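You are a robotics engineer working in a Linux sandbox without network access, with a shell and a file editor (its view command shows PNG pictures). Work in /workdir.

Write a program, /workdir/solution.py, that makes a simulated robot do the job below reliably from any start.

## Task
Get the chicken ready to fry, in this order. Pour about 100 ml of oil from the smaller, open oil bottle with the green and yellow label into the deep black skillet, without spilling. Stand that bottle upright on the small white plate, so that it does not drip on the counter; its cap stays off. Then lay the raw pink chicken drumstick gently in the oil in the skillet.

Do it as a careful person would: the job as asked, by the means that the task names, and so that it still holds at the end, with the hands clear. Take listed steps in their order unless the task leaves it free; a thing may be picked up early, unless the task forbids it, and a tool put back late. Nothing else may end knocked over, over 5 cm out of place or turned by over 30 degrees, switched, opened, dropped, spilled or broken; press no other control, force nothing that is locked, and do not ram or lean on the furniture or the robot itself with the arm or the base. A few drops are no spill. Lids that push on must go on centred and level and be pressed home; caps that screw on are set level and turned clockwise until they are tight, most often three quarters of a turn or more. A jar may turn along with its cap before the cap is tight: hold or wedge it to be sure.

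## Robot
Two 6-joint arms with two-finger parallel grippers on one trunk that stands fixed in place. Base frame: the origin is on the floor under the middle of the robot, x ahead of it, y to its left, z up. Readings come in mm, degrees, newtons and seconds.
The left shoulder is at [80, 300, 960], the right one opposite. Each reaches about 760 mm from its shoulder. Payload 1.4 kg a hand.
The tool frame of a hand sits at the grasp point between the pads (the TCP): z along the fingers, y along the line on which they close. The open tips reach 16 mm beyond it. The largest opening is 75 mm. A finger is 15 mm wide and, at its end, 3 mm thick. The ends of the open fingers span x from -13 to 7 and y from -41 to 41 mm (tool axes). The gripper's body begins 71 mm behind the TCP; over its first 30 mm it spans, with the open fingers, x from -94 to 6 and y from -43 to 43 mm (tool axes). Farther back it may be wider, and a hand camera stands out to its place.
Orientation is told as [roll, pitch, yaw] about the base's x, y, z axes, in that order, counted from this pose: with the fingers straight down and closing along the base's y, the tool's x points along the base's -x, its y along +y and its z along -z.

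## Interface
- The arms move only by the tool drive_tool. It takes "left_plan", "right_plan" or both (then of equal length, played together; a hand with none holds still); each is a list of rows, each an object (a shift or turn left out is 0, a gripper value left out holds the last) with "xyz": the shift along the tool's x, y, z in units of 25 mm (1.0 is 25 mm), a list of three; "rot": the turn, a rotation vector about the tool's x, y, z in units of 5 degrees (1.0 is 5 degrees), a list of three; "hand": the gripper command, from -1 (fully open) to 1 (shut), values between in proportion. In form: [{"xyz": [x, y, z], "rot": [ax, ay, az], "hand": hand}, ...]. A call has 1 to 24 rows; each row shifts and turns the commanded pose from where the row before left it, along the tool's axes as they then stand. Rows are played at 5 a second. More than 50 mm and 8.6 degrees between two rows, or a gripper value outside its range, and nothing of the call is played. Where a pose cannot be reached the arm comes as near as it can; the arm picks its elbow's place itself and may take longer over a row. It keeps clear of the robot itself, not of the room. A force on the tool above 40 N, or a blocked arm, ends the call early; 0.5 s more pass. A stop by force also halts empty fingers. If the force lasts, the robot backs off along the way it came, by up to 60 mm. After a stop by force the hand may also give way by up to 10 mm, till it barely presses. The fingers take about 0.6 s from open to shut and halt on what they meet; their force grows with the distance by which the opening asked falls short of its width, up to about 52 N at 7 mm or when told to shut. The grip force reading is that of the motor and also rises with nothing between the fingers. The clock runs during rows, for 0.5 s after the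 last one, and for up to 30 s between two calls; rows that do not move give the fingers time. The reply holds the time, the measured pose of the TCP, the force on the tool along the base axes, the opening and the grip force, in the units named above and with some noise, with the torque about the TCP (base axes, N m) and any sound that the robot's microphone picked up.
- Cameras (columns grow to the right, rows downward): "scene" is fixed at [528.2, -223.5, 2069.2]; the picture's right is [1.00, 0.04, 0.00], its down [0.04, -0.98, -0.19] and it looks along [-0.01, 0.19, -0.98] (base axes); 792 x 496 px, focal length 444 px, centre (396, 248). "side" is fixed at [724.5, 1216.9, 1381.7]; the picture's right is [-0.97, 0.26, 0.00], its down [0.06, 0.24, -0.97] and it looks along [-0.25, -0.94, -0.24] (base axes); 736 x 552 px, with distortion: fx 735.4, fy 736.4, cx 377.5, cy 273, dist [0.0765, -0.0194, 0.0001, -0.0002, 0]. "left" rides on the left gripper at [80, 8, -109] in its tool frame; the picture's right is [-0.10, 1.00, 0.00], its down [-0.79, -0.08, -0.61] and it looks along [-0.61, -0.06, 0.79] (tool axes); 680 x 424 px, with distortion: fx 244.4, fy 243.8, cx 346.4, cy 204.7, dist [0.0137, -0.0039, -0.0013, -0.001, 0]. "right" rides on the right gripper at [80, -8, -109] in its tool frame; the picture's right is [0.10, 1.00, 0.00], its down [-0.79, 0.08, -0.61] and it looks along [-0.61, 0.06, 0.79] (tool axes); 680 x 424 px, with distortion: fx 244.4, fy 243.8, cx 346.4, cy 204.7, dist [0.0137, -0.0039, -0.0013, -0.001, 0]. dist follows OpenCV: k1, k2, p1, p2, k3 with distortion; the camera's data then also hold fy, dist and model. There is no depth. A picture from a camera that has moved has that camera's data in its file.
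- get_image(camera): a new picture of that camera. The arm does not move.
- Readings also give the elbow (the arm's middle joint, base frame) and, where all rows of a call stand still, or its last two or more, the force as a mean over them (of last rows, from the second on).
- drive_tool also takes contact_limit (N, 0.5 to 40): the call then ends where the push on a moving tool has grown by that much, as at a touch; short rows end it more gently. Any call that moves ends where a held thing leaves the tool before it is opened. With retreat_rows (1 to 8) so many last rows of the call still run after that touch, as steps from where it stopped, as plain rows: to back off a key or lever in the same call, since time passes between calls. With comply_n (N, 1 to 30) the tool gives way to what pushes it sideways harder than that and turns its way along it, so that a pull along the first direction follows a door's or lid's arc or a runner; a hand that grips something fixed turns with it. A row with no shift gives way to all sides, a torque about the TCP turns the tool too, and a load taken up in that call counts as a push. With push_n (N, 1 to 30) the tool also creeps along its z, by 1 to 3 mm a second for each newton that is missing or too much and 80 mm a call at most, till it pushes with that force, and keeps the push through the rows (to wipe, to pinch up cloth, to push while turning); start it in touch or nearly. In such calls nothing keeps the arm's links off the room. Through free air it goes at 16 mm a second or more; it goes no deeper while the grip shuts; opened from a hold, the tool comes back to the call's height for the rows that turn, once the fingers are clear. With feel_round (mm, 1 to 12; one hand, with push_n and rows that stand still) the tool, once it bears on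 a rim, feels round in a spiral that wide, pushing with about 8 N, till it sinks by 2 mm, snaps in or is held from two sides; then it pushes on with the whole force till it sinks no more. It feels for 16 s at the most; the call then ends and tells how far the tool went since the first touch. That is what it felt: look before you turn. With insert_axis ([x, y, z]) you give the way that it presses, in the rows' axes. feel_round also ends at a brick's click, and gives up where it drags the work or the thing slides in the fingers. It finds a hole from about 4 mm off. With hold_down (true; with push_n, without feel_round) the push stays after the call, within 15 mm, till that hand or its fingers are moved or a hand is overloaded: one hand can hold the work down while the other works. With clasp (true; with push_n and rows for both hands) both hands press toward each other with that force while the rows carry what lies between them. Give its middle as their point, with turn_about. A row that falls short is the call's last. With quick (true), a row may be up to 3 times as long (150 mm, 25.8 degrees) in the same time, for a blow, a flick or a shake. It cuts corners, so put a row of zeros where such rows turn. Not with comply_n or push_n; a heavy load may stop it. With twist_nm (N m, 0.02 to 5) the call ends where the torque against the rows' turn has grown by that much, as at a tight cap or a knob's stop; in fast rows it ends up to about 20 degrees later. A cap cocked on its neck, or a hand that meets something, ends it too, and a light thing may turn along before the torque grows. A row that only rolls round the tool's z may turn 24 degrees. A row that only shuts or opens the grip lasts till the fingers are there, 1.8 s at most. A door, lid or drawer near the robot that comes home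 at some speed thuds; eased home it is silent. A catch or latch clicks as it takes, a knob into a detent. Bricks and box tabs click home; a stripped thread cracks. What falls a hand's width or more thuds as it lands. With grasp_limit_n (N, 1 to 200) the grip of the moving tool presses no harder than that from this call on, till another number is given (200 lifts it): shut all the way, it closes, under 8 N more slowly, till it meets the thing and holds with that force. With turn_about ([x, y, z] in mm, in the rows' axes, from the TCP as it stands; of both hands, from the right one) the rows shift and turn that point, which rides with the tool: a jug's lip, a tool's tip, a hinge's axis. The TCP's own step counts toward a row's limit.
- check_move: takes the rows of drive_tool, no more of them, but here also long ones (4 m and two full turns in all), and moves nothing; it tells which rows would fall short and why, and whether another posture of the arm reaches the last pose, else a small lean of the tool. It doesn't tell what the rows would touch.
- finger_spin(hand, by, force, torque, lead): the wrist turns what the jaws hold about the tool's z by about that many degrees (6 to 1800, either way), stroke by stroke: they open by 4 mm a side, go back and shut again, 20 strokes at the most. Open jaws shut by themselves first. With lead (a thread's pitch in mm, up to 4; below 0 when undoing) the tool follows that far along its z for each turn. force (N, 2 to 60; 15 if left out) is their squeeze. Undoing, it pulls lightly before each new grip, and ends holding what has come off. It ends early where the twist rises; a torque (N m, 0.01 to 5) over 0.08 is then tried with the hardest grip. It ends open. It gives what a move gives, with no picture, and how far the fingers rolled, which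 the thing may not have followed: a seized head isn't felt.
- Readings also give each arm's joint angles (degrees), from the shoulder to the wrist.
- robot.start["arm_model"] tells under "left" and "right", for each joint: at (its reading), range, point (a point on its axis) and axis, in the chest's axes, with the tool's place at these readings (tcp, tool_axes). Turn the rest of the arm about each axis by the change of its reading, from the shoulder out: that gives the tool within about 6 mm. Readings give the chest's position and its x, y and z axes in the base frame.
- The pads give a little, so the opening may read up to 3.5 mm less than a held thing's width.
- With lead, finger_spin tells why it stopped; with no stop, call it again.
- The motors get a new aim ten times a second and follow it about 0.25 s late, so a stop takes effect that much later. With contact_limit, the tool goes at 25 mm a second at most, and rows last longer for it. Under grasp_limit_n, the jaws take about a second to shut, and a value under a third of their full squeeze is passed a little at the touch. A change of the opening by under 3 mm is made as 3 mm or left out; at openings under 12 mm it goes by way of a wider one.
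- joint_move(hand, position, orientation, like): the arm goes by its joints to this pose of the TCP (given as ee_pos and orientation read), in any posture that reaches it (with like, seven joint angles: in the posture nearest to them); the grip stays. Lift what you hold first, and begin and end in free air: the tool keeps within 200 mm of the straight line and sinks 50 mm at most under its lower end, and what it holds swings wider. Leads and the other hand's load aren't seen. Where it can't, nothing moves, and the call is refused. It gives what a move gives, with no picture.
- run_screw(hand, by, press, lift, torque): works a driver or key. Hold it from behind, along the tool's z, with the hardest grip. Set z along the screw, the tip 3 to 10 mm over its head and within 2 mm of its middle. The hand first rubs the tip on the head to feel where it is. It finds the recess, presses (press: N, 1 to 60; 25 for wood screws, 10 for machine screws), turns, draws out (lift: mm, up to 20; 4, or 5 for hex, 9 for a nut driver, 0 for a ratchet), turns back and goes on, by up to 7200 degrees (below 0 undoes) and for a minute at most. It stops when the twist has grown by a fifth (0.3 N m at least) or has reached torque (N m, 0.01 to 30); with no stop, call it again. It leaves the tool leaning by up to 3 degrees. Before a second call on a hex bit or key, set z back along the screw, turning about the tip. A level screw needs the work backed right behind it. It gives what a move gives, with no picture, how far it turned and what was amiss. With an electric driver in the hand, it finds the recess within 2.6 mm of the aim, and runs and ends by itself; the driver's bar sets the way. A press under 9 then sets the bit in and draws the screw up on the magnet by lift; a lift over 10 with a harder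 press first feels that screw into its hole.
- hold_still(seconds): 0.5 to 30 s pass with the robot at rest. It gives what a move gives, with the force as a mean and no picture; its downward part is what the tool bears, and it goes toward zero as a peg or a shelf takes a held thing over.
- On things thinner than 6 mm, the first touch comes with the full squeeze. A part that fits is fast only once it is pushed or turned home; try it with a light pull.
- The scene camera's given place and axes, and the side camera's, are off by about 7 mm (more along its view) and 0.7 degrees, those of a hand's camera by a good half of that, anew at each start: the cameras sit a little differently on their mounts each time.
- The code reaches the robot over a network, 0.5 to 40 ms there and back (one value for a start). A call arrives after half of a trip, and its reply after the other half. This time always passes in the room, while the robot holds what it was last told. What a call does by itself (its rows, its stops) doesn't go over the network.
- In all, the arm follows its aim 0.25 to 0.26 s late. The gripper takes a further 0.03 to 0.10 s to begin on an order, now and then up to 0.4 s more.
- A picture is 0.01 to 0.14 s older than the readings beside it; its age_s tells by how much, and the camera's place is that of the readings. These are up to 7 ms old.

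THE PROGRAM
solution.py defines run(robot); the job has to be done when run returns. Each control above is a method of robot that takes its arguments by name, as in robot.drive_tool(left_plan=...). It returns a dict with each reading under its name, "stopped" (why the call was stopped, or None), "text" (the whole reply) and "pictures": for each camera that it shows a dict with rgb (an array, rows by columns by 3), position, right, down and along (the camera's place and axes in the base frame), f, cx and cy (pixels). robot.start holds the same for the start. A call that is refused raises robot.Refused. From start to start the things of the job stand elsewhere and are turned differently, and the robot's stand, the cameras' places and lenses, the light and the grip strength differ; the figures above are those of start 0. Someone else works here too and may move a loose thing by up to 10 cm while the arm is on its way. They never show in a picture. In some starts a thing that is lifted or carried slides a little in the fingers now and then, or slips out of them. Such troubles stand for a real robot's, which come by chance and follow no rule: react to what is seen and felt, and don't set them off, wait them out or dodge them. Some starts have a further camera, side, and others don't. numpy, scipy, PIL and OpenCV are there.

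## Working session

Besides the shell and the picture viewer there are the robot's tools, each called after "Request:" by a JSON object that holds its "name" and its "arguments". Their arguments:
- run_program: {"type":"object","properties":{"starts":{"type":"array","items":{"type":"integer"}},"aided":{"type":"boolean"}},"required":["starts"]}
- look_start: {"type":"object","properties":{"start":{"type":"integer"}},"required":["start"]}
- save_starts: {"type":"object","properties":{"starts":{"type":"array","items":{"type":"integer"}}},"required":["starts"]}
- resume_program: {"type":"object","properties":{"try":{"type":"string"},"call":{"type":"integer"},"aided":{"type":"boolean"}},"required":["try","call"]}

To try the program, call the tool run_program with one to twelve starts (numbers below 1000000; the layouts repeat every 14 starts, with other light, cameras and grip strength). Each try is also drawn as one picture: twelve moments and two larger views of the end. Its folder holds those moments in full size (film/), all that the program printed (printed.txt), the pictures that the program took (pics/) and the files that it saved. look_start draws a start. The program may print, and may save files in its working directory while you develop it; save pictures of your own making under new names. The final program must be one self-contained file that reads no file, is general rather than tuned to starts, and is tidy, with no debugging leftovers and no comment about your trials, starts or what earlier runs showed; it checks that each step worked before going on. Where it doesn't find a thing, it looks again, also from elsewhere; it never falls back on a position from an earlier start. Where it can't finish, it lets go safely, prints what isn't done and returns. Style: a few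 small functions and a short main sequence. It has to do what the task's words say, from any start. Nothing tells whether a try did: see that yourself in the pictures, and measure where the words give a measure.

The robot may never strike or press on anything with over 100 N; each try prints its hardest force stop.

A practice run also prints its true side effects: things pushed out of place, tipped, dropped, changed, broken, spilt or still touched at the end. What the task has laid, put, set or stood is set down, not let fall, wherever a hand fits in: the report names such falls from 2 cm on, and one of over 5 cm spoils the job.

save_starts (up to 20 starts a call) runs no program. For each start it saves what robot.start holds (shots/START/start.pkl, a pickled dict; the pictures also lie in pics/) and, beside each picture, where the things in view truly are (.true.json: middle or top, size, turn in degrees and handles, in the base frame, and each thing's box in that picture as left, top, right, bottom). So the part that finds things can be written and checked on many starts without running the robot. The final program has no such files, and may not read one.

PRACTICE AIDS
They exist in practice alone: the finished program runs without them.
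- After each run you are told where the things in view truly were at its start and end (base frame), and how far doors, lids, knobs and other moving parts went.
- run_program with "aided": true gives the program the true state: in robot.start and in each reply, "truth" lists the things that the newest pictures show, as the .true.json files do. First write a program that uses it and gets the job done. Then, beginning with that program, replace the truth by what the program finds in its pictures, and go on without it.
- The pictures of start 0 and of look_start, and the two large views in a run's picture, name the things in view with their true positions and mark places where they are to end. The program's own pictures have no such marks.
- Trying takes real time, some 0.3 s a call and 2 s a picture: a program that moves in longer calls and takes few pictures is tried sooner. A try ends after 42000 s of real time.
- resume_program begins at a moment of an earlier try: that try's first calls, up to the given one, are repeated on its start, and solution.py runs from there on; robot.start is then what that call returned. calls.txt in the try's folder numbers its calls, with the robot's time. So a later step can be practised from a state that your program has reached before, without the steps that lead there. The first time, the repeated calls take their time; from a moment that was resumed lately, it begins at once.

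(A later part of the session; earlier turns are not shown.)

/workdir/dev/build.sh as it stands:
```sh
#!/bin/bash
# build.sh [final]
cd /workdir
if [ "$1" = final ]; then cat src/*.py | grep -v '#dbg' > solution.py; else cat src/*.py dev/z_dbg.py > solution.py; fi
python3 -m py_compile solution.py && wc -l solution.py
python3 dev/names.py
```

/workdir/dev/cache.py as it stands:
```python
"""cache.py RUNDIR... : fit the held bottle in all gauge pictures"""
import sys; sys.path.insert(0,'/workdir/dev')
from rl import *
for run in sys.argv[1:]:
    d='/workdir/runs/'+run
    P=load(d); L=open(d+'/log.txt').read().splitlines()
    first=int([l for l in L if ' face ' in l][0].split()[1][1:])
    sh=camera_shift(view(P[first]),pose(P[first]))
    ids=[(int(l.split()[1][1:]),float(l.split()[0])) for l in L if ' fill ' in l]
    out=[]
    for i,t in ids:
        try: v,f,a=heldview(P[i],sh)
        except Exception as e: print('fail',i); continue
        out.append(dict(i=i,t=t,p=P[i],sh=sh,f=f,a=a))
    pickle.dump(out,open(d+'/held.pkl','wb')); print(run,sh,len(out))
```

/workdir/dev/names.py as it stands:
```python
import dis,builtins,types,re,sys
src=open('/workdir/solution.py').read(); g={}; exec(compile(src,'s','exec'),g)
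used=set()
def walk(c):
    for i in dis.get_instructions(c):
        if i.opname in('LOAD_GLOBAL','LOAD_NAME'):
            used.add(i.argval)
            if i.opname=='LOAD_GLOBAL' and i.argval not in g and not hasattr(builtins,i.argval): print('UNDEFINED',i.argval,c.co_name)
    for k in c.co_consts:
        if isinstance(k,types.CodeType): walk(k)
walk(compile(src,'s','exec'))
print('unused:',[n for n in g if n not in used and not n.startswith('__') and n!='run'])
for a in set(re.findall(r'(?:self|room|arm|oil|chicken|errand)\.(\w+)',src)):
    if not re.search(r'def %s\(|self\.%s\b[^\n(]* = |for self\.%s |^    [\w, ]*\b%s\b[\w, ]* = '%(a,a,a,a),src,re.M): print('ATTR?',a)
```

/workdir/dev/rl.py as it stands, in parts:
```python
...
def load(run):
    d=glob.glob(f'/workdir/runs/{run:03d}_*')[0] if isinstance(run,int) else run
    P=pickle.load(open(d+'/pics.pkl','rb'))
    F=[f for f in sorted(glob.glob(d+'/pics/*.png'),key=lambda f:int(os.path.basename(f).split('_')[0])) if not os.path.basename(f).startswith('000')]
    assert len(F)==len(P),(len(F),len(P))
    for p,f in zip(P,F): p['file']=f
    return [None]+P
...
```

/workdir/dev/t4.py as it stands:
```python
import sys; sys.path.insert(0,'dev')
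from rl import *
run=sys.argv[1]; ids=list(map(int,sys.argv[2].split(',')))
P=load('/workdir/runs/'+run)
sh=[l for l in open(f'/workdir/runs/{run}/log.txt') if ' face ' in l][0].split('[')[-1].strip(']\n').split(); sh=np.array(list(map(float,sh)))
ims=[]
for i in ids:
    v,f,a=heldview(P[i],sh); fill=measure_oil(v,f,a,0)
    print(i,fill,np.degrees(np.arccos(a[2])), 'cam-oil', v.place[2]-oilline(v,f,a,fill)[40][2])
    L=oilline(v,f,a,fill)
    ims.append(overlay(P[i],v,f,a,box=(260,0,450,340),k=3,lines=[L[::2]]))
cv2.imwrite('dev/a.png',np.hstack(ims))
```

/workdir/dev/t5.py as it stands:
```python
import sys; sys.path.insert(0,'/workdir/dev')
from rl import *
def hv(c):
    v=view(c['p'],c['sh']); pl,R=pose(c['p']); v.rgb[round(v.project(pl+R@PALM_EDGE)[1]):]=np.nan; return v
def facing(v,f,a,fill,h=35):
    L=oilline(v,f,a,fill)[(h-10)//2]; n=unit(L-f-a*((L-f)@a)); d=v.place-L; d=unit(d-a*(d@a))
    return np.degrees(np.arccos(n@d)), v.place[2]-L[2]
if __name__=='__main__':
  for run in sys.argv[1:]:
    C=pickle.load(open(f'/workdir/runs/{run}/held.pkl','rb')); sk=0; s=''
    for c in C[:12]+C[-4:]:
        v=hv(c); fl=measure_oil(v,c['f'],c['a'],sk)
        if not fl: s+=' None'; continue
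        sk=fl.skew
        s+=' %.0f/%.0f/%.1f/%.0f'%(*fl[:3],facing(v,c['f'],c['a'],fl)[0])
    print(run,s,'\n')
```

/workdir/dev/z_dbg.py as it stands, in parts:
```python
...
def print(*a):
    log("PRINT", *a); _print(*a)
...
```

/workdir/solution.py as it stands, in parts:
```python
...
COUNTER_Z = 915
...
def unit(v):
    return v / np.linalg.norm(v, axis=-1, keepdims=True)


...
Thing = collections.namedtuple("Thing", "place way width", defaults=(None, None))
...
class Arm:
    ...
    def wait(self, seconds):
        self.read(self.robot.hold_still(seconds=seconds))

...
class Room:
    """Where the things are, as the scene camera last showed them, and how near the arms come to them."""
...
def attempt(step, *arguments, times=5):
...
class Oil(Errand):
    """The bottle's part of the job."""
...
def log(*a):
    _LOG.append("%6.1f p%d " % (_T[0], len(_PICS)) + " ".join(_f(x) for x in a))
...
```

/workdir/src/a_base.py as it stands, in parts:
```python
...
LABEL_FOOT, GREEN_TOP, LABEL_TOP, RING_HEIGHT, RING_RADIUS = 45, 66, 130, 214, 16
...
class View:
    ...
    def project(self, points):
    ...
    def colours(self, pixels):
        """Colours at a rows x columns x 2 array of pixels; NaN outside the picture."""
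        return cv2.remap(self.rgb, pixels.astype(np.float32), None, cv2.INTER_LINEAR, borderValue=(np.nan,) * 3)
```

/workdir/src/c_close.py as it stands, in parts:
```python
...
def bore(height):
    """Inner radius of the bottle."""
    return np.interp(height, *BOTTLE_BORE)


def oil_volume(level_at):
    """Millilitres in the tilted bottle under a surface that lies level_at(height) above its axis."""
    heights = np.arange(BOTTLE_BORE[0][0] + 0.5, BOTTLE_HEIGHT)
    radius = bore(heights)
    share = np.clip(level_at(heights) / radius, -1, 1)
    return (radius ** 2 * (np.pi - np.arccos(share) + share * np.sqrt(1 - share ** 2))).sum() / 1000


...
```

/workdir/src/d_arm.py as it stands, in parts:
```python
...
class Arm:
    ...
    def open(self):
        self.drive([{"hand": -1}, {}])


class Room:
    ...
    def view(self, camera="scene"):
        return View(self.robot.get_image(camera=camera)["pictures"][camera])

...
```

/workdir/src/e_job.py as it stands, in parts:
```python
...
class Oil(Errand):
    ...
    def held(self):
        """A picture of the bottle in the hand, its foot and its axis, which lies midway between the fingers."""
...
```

```bash
cd /workdir && cat > dev/pl.sh <<'E'
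#!/bin/bash
for L in /workdir/runs/$1*/log.txt; do echo -n "$(basename $(dirname $L)): "; grep " fill " $L | sed 's/[()]//g' | awk '{printf "%.0f/%.0f ",$4,$5}'; grep -h " first \|Poured" $L | cut -c12- | tr '\n' ' '; echo; done
E
dev/pl.sh 017; ls runs/017_start0/film | tail -3; cat > dev/spill_tail.py <<'E'

def _run(robot):
    room = Room(robot)
    oil = Oil(room)
    attempt(oil.pick_up)
    spot = oil.taken_at[0] * (X + Y) + Z * COUNTER_Z
    spot = spot + 25 * unit(spot - room["skillet"]) + 20 * unit(spot - room["plate"])
    room.seen["skillet"] = Thing(spot - room.shift, X)
    room.watch = lambda *n: None
    oil.counter_z += 40
    attempt(oil.pour)
    oil.arm.wait(3)
E
dev/build.sh && cat dev/spill_tail.py >> solution.py
```

```text
017_start0: 348/-25 368/-20 383/-14 360/-8 359/-6 363/-6 355/-1 337/8 336/8 350/10 344/9 338/8 340/9 340/9 338/8 334/8 340/9 333/8 334/7 332/6 320/6 312/7 314/8 310/7 296/6 294/8 280/8 284/7 275/8 270/7 266/7 256/-10 253/-8 257/-6 PRINT Poured 104 ml. first 359.2 
017_start10: 358/-22 384/-19 329/0 327/-0 327/-0 340/3 348/4 343/4 328/4 323/3 335/6 335/5 336/6 337/6 385/-2 388/2 394/4 392/5 386/4 389/4 381/5 388/6 393/7 388/6 371/11 371/10 375/11 362/8 362/8 360/7 354/8 349/7 338/8 341/9 329/8 319/8 319/8 315/7 310/9 308/10 290/8 275/-9 284/-5 283/-6 PRINT Poured 109 ml. first 389.4 
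017_start3: 283/-43 284/-34 285/-22 274/-12 269/-8 272/-8 279/2 273/1 271/5 276/6 266/6 257/5 258/5 259/6 246/5 251/6 239/6 243/7 234/6 232/7 222/6 223/8 212/6 207/6 206/7 192/6 187/6 178/-11 184/-6 184/-6 PRINT Poured 91 ml. first 272.8 
017_start8: 291/-42 290/-31 292/-21 276/-12 275/-8 271/-8 272/1 279/3 272/2 273/5 270/6 261/7 257/6 248/6 240/6 234/6 230/5 235/8 214/6 218/6 214/6 208/7 200/6 194/6 192/8 181/7 174/-11 172/-7 173/-6 PRINT Poured 102 ml. first 275.4 
09_94s.png
10_107s.png
11_113s.png
1106 solution.py
unused: []
```

Request:
{"name": "run_program", "arguments": {"starts": [0,10,3,8], "aided": true}}

```text
start 0: the program ran to its end; ended at 98 s after 104 calls; force stops 0; side effects: spilled 102 ml or g; oil is still touched; something was spilt; picture: runs/018_start0/film.png
truly, at the start (base frame, mm): oil bottle middle [492.0, -184.0, 1031.0], turned -31.0 degrees; deep skillet middle [691.0, 39.0, 962.0], turned 0.0 degrees; side plate middle [514.0, -379.0, 925.0], turned 104.0 degrees; chicken drumstick middle [532.0, 337.0, 938.0], turned 0.0 degrees; chicken tray middle [550.0, 380.0, 929.0], turned 90.0 degrees; right pan cupboard drawer middle [587.0, 370.0, 783.0], slid to 0.0 (shut 0.0, open 360.0); right baking cupboard drawer middle [587.0, -408.0, 783.0], slid to 0.0 (shut 0.0, open 360.0); biscuit middle [448.0, 585.0, 931.0]; biscuit middle [567.0, 581.0, 931.0]; left baking cupboard drawer middle [587.0, -33.0, 783.0], slid to 0.0 (shut 0.0, open 360.0); biscuit middle [448.0, 680.0, 931.0]; sour cream tub middle [550.0, -650.0, 954.0], turned 0.0 degrees; lid middle [550.0, -650.0, 991.0], turned 0.0 degrees
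truly, at the end (base frame, mm): oil bottle middle [439.0, -53.0, 1184.0], turned -22.0 degrees; deep skillet middle [691.0, 39.0, 962.0], turned 0.0 degrees; side plate middle [514.0, -379.0, 925.0], turned 104.0 degrees; chicken drumstick middle [532.0, 337.0, 938.0], turned 0.0 degrees; chicken tray middle [550.0, 380.0, 929.0], turned 90.0 degrees; biscuit middle [448.0, 585.0, 931.0]; left baking cupboard drawer middle [587.0, -33.0, 783.0], slid to 0.0 (shut 0.0, open 360.0); biscuit middle [567.0, 581.0, 931.0]; biscuit middle [448.0, 680.0, 931.0]
truly, parts that move: right pan cupboard drawer slides from 0 (shut) to 360 (open) mm: 0 at the start, 0 to 0 on the way, 0 at the end; right baking cupboard drawer slides from 0 (shut) to 360 (open) mm: 0 at the start, 0 to 0 on the way, 0 at the end; left baking cupboard drawer slides from 0 (shut) to 360 (open) mm: 0 at the start, 0 to 0 on the way, 0 at the end
Poured 90 ml.

start 10: the program ran to its end; ended at 101 s after 106 calls; force stops 0; side effects: spilled 111 ml or g; oil is still touched; something was spilt; picture: runs/018_start10/film.png
truly, at the start (base frame, mm): oil bottle middle [437.0, -154.0, 1031.0], turned 78.0 degrees; deep skillet middle [691.0, 39.0, 962.0], turned 0.0 degrees; side plate middle [495.0, -352.0, 925.0], turned -2.0 degrees; chicken drumstick middle [532.0, 337.0, 938.0], turned 0.0 degrees; chicken tray middle [550.0, 380.0, 929.0], turned 90.0 degrees; right pan cupboard drawer middle [587.0, 370.0, 783.0], slid to 0.0 (shut 0.0, open 360.0); biscuit middle [448.0, 585.0, 931.0]; right baking cupboard drawer middle [587.0, -408.0, 783.0], slid to 0.0 (shut 0.0, open 360.0); left baking cupboard drawer middle [587.0, -33.0, 783.0], slid to 0.0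 (shut 0.0, open 360.0); biscuit middle [567.0, 581.0, 931.0]; biscuit middle [448.0, 680.0, 931.0]
truly, at the end (base frame, mm): oil bottle middle [358.0, -24.0, 1180.0], turned 77.0 degrees; deep skillet middle [691.0, 39.0, 962.0], turned 0.0 degrees; side plate middle [495.0, -352.0, 925.0], turned -2.0 degrees; chicken drumstick middle [532.0, 337.0, 938.0], turned 0.0 degrees; chicken tray middle [550.0, 380.0, 929.0], turned 90.0 degrees; biscuit middle [448.0, 585.0, 931.0]; biscuit middle [567.0, 581.0, 931.0]; biscuit middle [448.0, 680.0, 931.0]
truly, parts that move: right pan cupboard drawer slides from 0 (shut) to 360 (open) mm: 0 at the start, 0 to 0 on the way, 0 at the end; right baking cupboard drawer slides from 0 (shut) to 360 (open) mm: 0 at the start, 0 to 0 on the way, 0 at the end; left baking cupboard drawer slides from 0 (shut) to 360 (open) mm: 0 at the start, 0 to 0 on the way, 0 at the end
Poured 95 ml.

start 3: the program ran to its end; ended at 102 s after 111 calls; force stops 0; side effects: spilled 114 ml or g; oil is still touched; something was spilt; picture: runs/018_start3/film.png
truly, at the start (base frame, mm): oil bottle middle [515.0, -179.0, 1031.0], turned 0.0 degrees; deep skillet middle [641.0, -11.0, 962.0], turned 0.0 degrees; side plate middle [519.0, -363.0, 925.0], turned 89.0 degrees; chicken drumstick middle [482.0, 287.0, 938.0], turned 0.0 degrees; chicken tray middle [500.0, 330.0, 929.0], turned 90.0 degrees; biscuit middle [398.0, 535.0, 931.0]; biscuit middle [517.0, 531.0, 931.0]; right pan cupboard drawer middle [537.0, 320.0, 783.0], slid to 0.0 (shut 0.0, open 360.0); lid middle [500.0, -700.0, 991.0], turned 0.0 degrees; biscuit middle [398.0, 630.0, 931.0]; sour cream tub middle [500.0, -700.0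, 954.0], turned 0.0 degrees; right baking cupboard drawer middle [537.0, -458.0, 783.0], slid to 0.0 (shut 0.0, open 360.0); biscuit middle [514.0, 628.0, 931.0]; baking sheet middle [462.0, 678.0, 926.0], turned -1.0 degrees; biscuit middle [396.0, 726.0, 931.0]
truly, at the end (base frame, mm): oil bottle middle [474.0, -48.0, 1184.0], turned 10.0 degrees; deep skillet middle [641.0, -11.0, 962.0], turned 0.0 degrees; side plate middle [519.0, -363.0, 925.0], turned 89.0 degrees; chicken drumstick middle [482.0, 287.0, 938.0], turned 0.0 degrees; chicken tray middle [500.0, 330.0, 929.0], turned 90.0 degrees; biscuit middle [398.0, 535.0, 931.0]; biscuit middle [517.0, 531.0, 931.0]; biscuit middle [398.0, 630.0, 931.0]; left baking cupboard drawer middle [537.0, -83.0, 783.0], slid to 0.0 (shut 0.0, open 360.0); biscuit middle [514.0, 628.0, 931.0]; right pan cupboard drawer middle [537.0, 320.0, 783.0], slid to 0.0 (shut 0.0, open 360.0); baking sheet middle [462.0, 678.0, 926.0], turned -1.0 degrees; biscuit middle [396.0, 726.0, 931.0]
truly, parts that move: right pan cupboard drawer slides from 0 (shut) to 360 (open) mm: 0 at the start, 0 to 0 on the way, 0 at the end; right baking cupboard drawer slides from 0 (shut) to 360 (open) mm: 0 at the start, 0 to 0 on the way, 0 at the end; left baking cupboard drawer slides from 0 (shut) to 360 (open) mm: 0 at the start, 0 to 0 on the way, 0 at the end
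Poured 108 ml.

start 8: the program ran to its end; ended at 102 s after 110 calls; force stops 0; side effects: spilled 102 ml or g; oil is still touched; something was spilt; picture: runs/018_start8/film.png
truly, at the start (base frame, mm): oil bottle middle [565.0, -79.0, 1031.0], turned 0.0 degrees; deep skillet middle [691.0, 89.0, 962.0], turned 0.0 degrees; side plate middle [532.0, -345.0, 925.0], turned 28.0 degrees; chicken drumstick middle [532.0, 387.0, 938.0], turned 0.0 degrees; chicken tray middle [550.0, 430.0, 929.0], turned 90.0 degrees; right baking cupboard drawer middle [587.0, -358.0, 783.0], slid to 0.0 (shut 0.0, open 360.0); right pan cupboard drawer middle [587.0, 420.0, 783.0], slid to 0.0 (shut 0.0, open 360.0); biscuit middle [448.0, 635.0, 931.0]; sour cream tub middle [550.0, -600.0, 954.0], turned 0.0 degrees; lid middle [550.0, -600.0, 991.0], turned 0.0 degrees; left baking cupboard drawer middle [587.0, 17.0, 783.0], slid to 0.0 (shut 0.0, open 360.0); biscuit middle [567.0, 631.0, 931.0]
truly, at the end (base frame, mm): oil bottle middle [502.0, 47.0, 1181.0], turned 12.0 degrees; deep skillet middle [691.0, 89.0, 962.0], turned 0.0 degrees; side plate middle [532.0, -345.0, 925.0], turned 28.0 degrees; chicken drumstick middle [532.0, 387.0, 938.0], turned 0.0 degrees; chicken tray middle [550.0, 430.0, 929.0], turned 90.0 degrees; biscuit middle [448.0, 635.0, 931.0]; left baking cupboard drawer middle [587.0, 17.0, 783.0], slid to 0.0 (shut 0.0, open 360.0)
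truly, parts that move: right baking cupboard drawer slides from 0 (shut) to 360 (open) mm: 0 at the start, 0 to 0 on the way, 0 at the end; right pan cupboard drawer slides from 0 (shut) to 360 (open) mm: 0 at the start, 0 to 0 on the way, 0 at the end; left baking cupboard drawer slides from 0 (shut) to 360 (open) mm: 0 at the start, 0 to 0 on the way, 0 at the end
Poured 97 ml.
```

```bash
cd /workdir; dev/pl.sh 018; grep " fill " runs/017_start10/log.txt | sed -n '3p;12p;15p;25p'; grep " fill " runs/017_start0/log.txt | sed -n '3p;6p;8p'
```

```text
018_start0: 359/-28 375/-23 340/-6 341/-6 336/-6 365/-8 367/-1 370/3 371/4 365/4 367/5 364/6 360/7 352/5 348/6 346/6 340/6 347/7 337/7 329/7 322/8 315/8 313/8 312/8 312/9 293/7 282/8 276/-9 277/-8 279/-6 PRINT Poured 90 ml. first 367.4 
018_start10: 370/-29 380/-26 350/-9 357/-7 357/-7 375/-10 380/-1 380/-0 378/4 381/5 375/5 378/6 369/6 362/5 359/6 358/7 349/6 345/7 332/6 335/6 324/7 318/6 313/6 304/6 297/7 288/7 283/-11 285/-6 287/-6 PRINT Poured 95 ml. first 380.3 
018_start3: 288/-46 287/-34 296/-24 277/-13 275/-9 274/-8 279/-8 275/2 283/2 273/3 280/5 276/6 274/5 263/4 259/4 262/7 256/7 250/6 243/8 242/8 227/8 222/6 216/6 214/7 208/6 198/6 201/7 192/7 191/8 179/8 169/-11 170/-6 173/-6 PRINT Poured 108 ml. first 279.0 
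018_start8: 288/-44 267/-28 285/-22 276/-13 277/-8 272/-8 277/3 277/1 275/6 272/4 271/5 264/5 262/5 251/4 257/5 254/6 241/5 236/5 232/7 227/6 222/6 212/6 208/6 204/7 199/6 195/7 187/6 178/-9 176/-9 183/-5 PRINT Poured 97 ml. first 276.6 
  54.6 p12 fill (328.6 0.1 6.8)
  67.5 p21 fill (334.7 5.2 4.2)
  71.0 p24 fill (384.9 -2.0 -1.5)
  81.8 p34 fill (371.3 10.9 -0.9)
  58.3 p11 fill (383.1 -13.7 -1.0)
  66.8 p14 fill (362.7 -6.3 -0.1)
  69.2 p16 fill (337.0 8.1 2.2)
```

```bash
cd /workdir && sed -i 's/box=(260,0,450,340),k=3/box=(250,0,450,320),k=2/' dev/t4.py && python3 dev/t4.py 017_start10 12,21,24,34 && cp dev/a.png dev/b.png && python3 dev/t4.py 017_start0 14,16,20,26 && python3 -c "
import cv2,numpy as np
cv2.imwrite('dev/a.png',np.vstack([cv2.imread('dev/b.png'),cv2.imread('dev/a.png')]))"
```

```text
12 Fill(ml=np.float64(328.59192194691104), head=np.float64(0.12290036944570737), skew=np.float64(6.849999999999948)) 77.1933637537313 cam-oil -38.821596456932184
21 Fill(ml=np.float64(378.9895822425635), head=np.float64(-4.847054868364392), skew=np.float64(-1.6000000000000227)) 81.81089083121714 cam-oil -42.90517220474567
24 Fill(ml=np.float64(384.8692194292828), head=np.float64(-2.103223677598301), skew=np.float64(-1.500000000000023)) 82.65215607652273 cam-oil -43.552083798094145
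34 Fill(ml=np.float64(371.279443543773), head=np.float64(10.874209983347816), skew=np.float64(-0.9000000000000252)) 88.21991511395511 cam-oil -41.28229435672665
14 Fill(ml=np.float64(361.55752059093027), head=np.float64(-6.455445386740333), skew=np.float64(-0.1500000000000279)) 80.31555271437122 cam-oil -33.71742333915563
16 Fill(ml=np.float64(336.967036907458), head=np.float64(8.065987950156867), skew=np.float64(2.2499999999999645)) 84.98041677576221 cam-oil -30.80724791207831
20 Fill(ml=np.float64(338.3713576453663), head=np.float64(8.388246696733084), skew=np.float64(1.349999999999966)) 85.97594887309853 cam-oil -30.128851207707385
26 Fill(ml=np.float64(333.0145179526705), head=np.float64(7.762657334619521), skew=np.float64(-0.5000000000000266)) 87.72898531382646 cam-oil -30.79734577101135
```

View /workdir/dev/a.png

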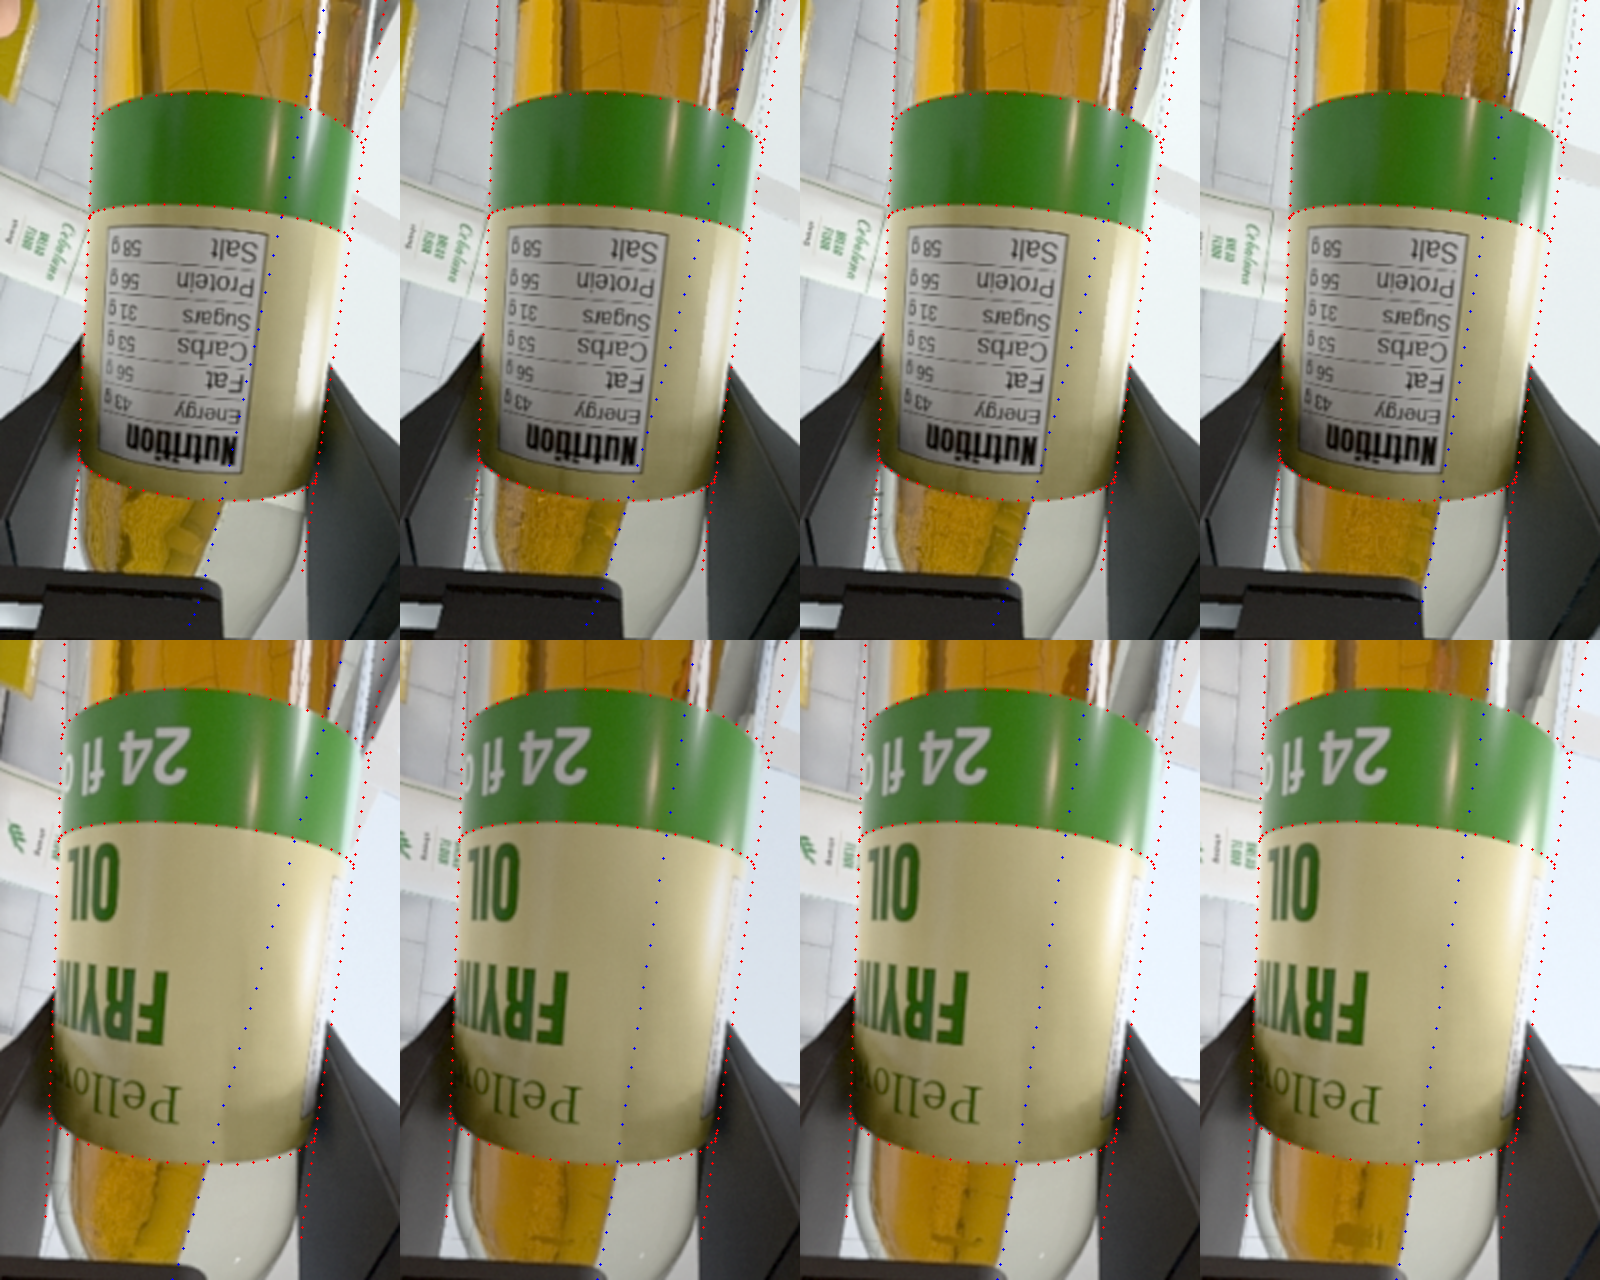

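```bash
cd /workdir; (python3 dev/cache.py 017_start0 017_start10 017_start3 017_start8 & python3 dev/cache.py 018_start0 018_start10 018_start3 018_start8; wait) >/dev/null; cat > dev/t7.py <<'E'
import sys; sys.path.insert(0,'/workdir/dev')
from t5 import *
def mo(view, foot, axis, close, wn):
    up = unit(Z - axis[2] * axis)
    near = np.cross(axis, up) * np.sign(np.cross(axis, up) @ (view.place - foot))
    heights, levels = np.r_[10:LABEL_FOOT - 2, LABEL_TOP + 3:170][:, None], np.arange(-29, 29, 0.1)
    depth = np.sqrt(np.maximum(bore(heights) ** 2 - levels ** 2, 0))
    wall = foot + heights[..., None] * axis + levels[:, None] * up + depth[..., None] * near
    red, green, blue = np.moveaxis(view.colours(view.project(wall)), 2, 0)
    amber = np.clip((red + green - 2 * blue) / (red + green + 15), 0, 0.6)
    if close: amber = ndimage.grey_closing(np.nan_to_num(amber),(1,close))+0*amber
    edge = np.nan_to_num(-ndimage.gaussian_filter1d(amber, 7, axis=1, order=1, mode="nearest"))
    shown = np.isfinite(amber[:, len(levels) // 2])
    slopes = np.tan(np.radians(SK) - np.arcsin(axis[2]))
    score=0
    for band,w in ((shown&(heights[:,0]<100),1-wn),(shown&(heights[:,0]>100),wn)):
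        score = score+w*sum(np.interp(levels + slopes[:, None] * (height - 100), levels, row, 0, 0)
                for height, row in zip(heights[band], edge[band])) / max(band.sum(), 8)
    level=levels[score.argmax(axis=1)]
    ml=np.array([oil_volume(lambda h:l+s*(h-100)) for l,s in zip(level,slopes)])
    return score.max(axis=1),ml,level+slopes*133+13
SK=np.arange(-8,8,0.1)
close,wn=int(sys.argv[1]),float(sys.argv[2])
for run in sys.argv[3:]:
    C=pickle.load(open(f'/workdir/runs/{run}/held.pkl','rb'))
    F=np.array([mo(hv(c),c['f'],c['a'],close,wn) for c in C])
    b=F[:,0].cumsum(0).argmax(1)
    ml,hd=F[:,1,b[-1]],F[:,2,b[-1]]
    first=ndimage.median_filter(ml[hd>-13],5,mode='constant').max()
    print(run,'skew',' '.join('%.1f'%SK[k] for k in b[:14:2]),'-> %.1f'%SK[b[-1]],'minscore %.1f'%(F[:,0].max(1).min()*1000),'poured %.0f'%(first-ml[-3:].mean()))
    print('   ',' '.join('%.0f/%.0f'%x for x in zip(ml,hd)))
E
python3 dev/t7.py 60 0.6 017_start0 017_start10 018_start0 018_start10 018_start3 018_start8 013_start0 013_start10 013_start11 013_start13
```

```text
017_start0 skew 4.3 -1.0 -0.1 -0.1 -0.3 -0.5 -0.6 -> -1.0 minscore 20.2 poured 110
    382/-35 383/-24 383/-14 367/-10 365/-8 369/-8 362/-2 363/3 360/3 376/5 366/5 358/5 359/5 356/5 351/6 345/5 348/7 333/7 334/7 333/7 320/6 312/7 314/8 309/8 297/7 294/7 280/8 283/8 274/8 270/8 266/8 256/-10 253/-8 257/-6
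017_start10 skew 4.3 -0.6 -1.4 -1.9 -1.9 -1.5 -1.6 -> -2.8 minscore 15.9 poured 124
    399/-37 404/-25 402/-17 399/-17 399/-17 404/-12 408/-10 405/-10 389/-9 383/-10 389/-7 387/-7 387/-6 386/-6 395/-4 388/0 393/4 393/4 386/4 390/5 381/4 386/6 392/7 387/6 384/8 379/8 384/9 363/7 362/7 358/8 352/8 348/8 338/8 341/10 330/9 319/9 322/9 314/8 310/9 307/11 288/9 276/-10 284/-5 283/-5
018_start0 skew 2.7 -0.4 -1.3 -0.9 -1.1 -1.2 -1.1 -> -1.3 minscore 20.4 poured 92
    383/-35 382/-25 386/-15 386/-15 383/-15 368/-9 369/-2 370/3 371/4 365/5 367/5 364/6 362/6 353/5 348/6 347/6 340/7 343/8 336/8 329/7 321/8 315/8 313/9 310/8 312/9 293/7 282/8 277/-9 277/-8 280/-7
018_start10 skew 1.7 -1.3 -1.4 -2.2 -3.1 -3.2 -3.3 -> -3.5 minscore 16.2 poured 97
    396/-39 392/-30 399/-19 402/-17 401/-17 384/-12 390/-3 380/-0 379/4 382/5 376/4 378/6 369/6 362/5 359/6 358/7 349/6 345/7 332/6 335/6 324/7 319/7 315/7 303/6 297/7 288/7 283/-11 285/-6 287/-6
018_start3 skew -0.5 -0.6 -0.6 -0.6 -0.6 -0.6 -0.7 -> -1.0 minscore 20.2 poured 110
    290/-48 288/-35 295/-25 279/-14 275/-10 275/-9 278/-8 283/1 282/2 273/3 280/5 275/6 273/5 263/5 259/5 261/6 254/7 251/6 242/7 242/7 227/7 222/7 217/7 215/8 207/7 198/7 201/8 193/8 192/8 180/9 169/-11 168/-6 173/-5
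018_start8 skew -0.1 -0.3 -0.6 -0.6 -0.6 -0.7 -0.9 -> -1.3 minscore 17.5 poured 98
    299/-47 296/-34 290/-24 280/-14 278/-10 272/-9 286/0 277/1 278/4 272/4 271/4 264/5 262/5 250/5 257/6 253/6 240/6 236/5 232/7 227/7 220/7 210/7 207/6 205/7 198/7 195/8 186/7 179/-10 177/-9 183/-5
013_start0 skew 7.9 4.9 3.1 -0.2 -0.6 -1.0 -1.3 -> -1.4 minscore 15.4 poured 139
    386/-36 385/-30 385/-25 386/-21 387/-18 368/-13 371/-5 371/-0 370/3 365/3 365/5 364/5 361/4 364/6 363/6 359/7 353/7 349/6 352/7 357/9 332/7 333/7 335/8 325/8 312/8 314/9 305/8 296/8 291/8 290/9 278/9 269/8 265/9 260/9 256/10 245/9 241/9 229/-8 232/-9 235/-9
013_start10 skew 6.5 4.0 4.1 -3.0 -3.1 -4.4 -4.6 -> -4.5 minscore 12.4 poured 136
    398/-41 400/-33 401/-27 401/-22 402/-20 402/-13 393/-6 388/0 386/3 392/5 391/5 387/5 378/6 373/6 369/5 364/5 363/6 358/7 348/6 348/6 343/7 337/7 338/7 319/7 316/7 307/7 306/7 300/8 294/8 298/8 285/9 266/7 260/7 252/-10 256/-10 258/-10
013_start11 skew 2.2 2.3 2.3 2.4 2.4 2.4 2.4 -> 2.4 minscore 20.2 poured 100
    360/-29 359/-20 344/-11 344/-7 343/-3 338/2 324/8 299/8 268/9 247/-10 240/-7 243/-2 243/-2
013_start13 skew 7.9 7.6 3.6 2.1 2.0 2.0 1.9 -> 1.8 minscore 14.2 poured 129
    385/-27 385/-21 385/-19 384/-18 375/-10 373/-4 369/2 377/4 375/4 368/4 369/6 365/6 359/6 354/5 357/7 347/7 343/6 329/6 324/6 320/6 312/6 307/6 304/7 297/7 286/7 277/6 280/7 266/8 265/8 249/7 245/-11 246/-11 245/-11
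```

```bash
cd /workdir && sed -i "s|    print('   ',.*|    print('   ',' '.join('%.0f/%.0f@%.0f'%x for x in list(zip(ml,hd,[np.degrees(np.arccos(c['a'][2]))+SK[b[-1]] for c in C]))[:10]))|" dev/t7.py && (python3 dev/t7.py 60 0.9 018_start0 018_start10 018_start3 018_start8 > dev/o1.txt & python3 dev/t7.py 60 0.9 013_start0 013_start10 013_start11 013_start12 > dev/o2.txt; wait; cat dev/o1.txt dev/o2.txt)
```

```text
018_start0 skew 2.5 -1.3 -1.3 -0.9 -1.2 -1.3 -1.2 -> -1.3 minscore 21.2 poured 91
    383/-35@68 383/-25@72 385/-15@76 386/-15@76 383/-15@76 369/-9@79 372/-2@82 370/3@84 371/4@84 364/5@85
018_start10 skew -3.7 -1.4 -3.2 -2.3 -3.2 -3.2 -3.3 -> -3.5 minscore 20.7 poured 98
    396/-39@66 392/-30@69 399/-19@73 402/-17@74 401/-17@74 384/-12@77 390/-3@81 380/-0@82 381/4@84 383/5@84
018_start3 skew -0.5 -0.6 -0.6 -0.6 -0.6 -0.7 -0.7 -> -1.1 minscore 19.7 poured 112
    293/-48@67 291/-35@72 296/-25@75 284/-14@80 279/-10@82 280/-8@82 279/-8@82 286/1@86 284/2@86 274/3@87
018_start8 skew -0.1 -0.3 -0.6 -0.6 -0.7 -0.8 -0.9 -> -1.3 minscore 19.1 poured 99
    299/-47@67 296/-34@72 292/-24@76 282/-14@80 280/-10@82 275/-9@82 286/0@86 278/1@86 281/4@88 273/4@88
013_start0 skew -2.4 -0.1 -0.2 -0.3 -0.6 -0.9 -1.3 -> -1.5 minscore 18.0 poured 142
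    386/-36@67 385/-30@70 386/-25@72 387/-21@73 387/-19@74 369/-13@77 373/-5@80 376/0@82 373/3@84 367/3@84
013_start10 skew -3.8 -4.5 -0.1 -3.0 -3.0 -4.4 -4.6 -> -4.5 minscore 17.0 poured 135
    398/-41@65 400/-33@68 401/-27@70 401/-22@72 402/-20@73 403/-13@76 393/-6@79 390/0@82 385/2@83 391/4@84
013_start11 skew 2.3 2.3 2.3 2.5 2.4 2.4 2.4 -> 2.4 minscore 24.8 poured 100
    360/-29@71 356/-20@75 345/-11@79 344/-7@81 340/-4@82 341/2@84 327/8@88 299/8@89 267/9@90 247/-10@83
013_start12 skew 2.0 2.1 2.3 2.5 2.3 2.1 2.1 -> 2.0 minscore 23.9 poured 105
    342/-32@71 338/-23@74 317/-14@79 320/-12@79 319/-12@79 327/-3@83 322/2@85 307/1@85 309/5@87 292/4@87
```

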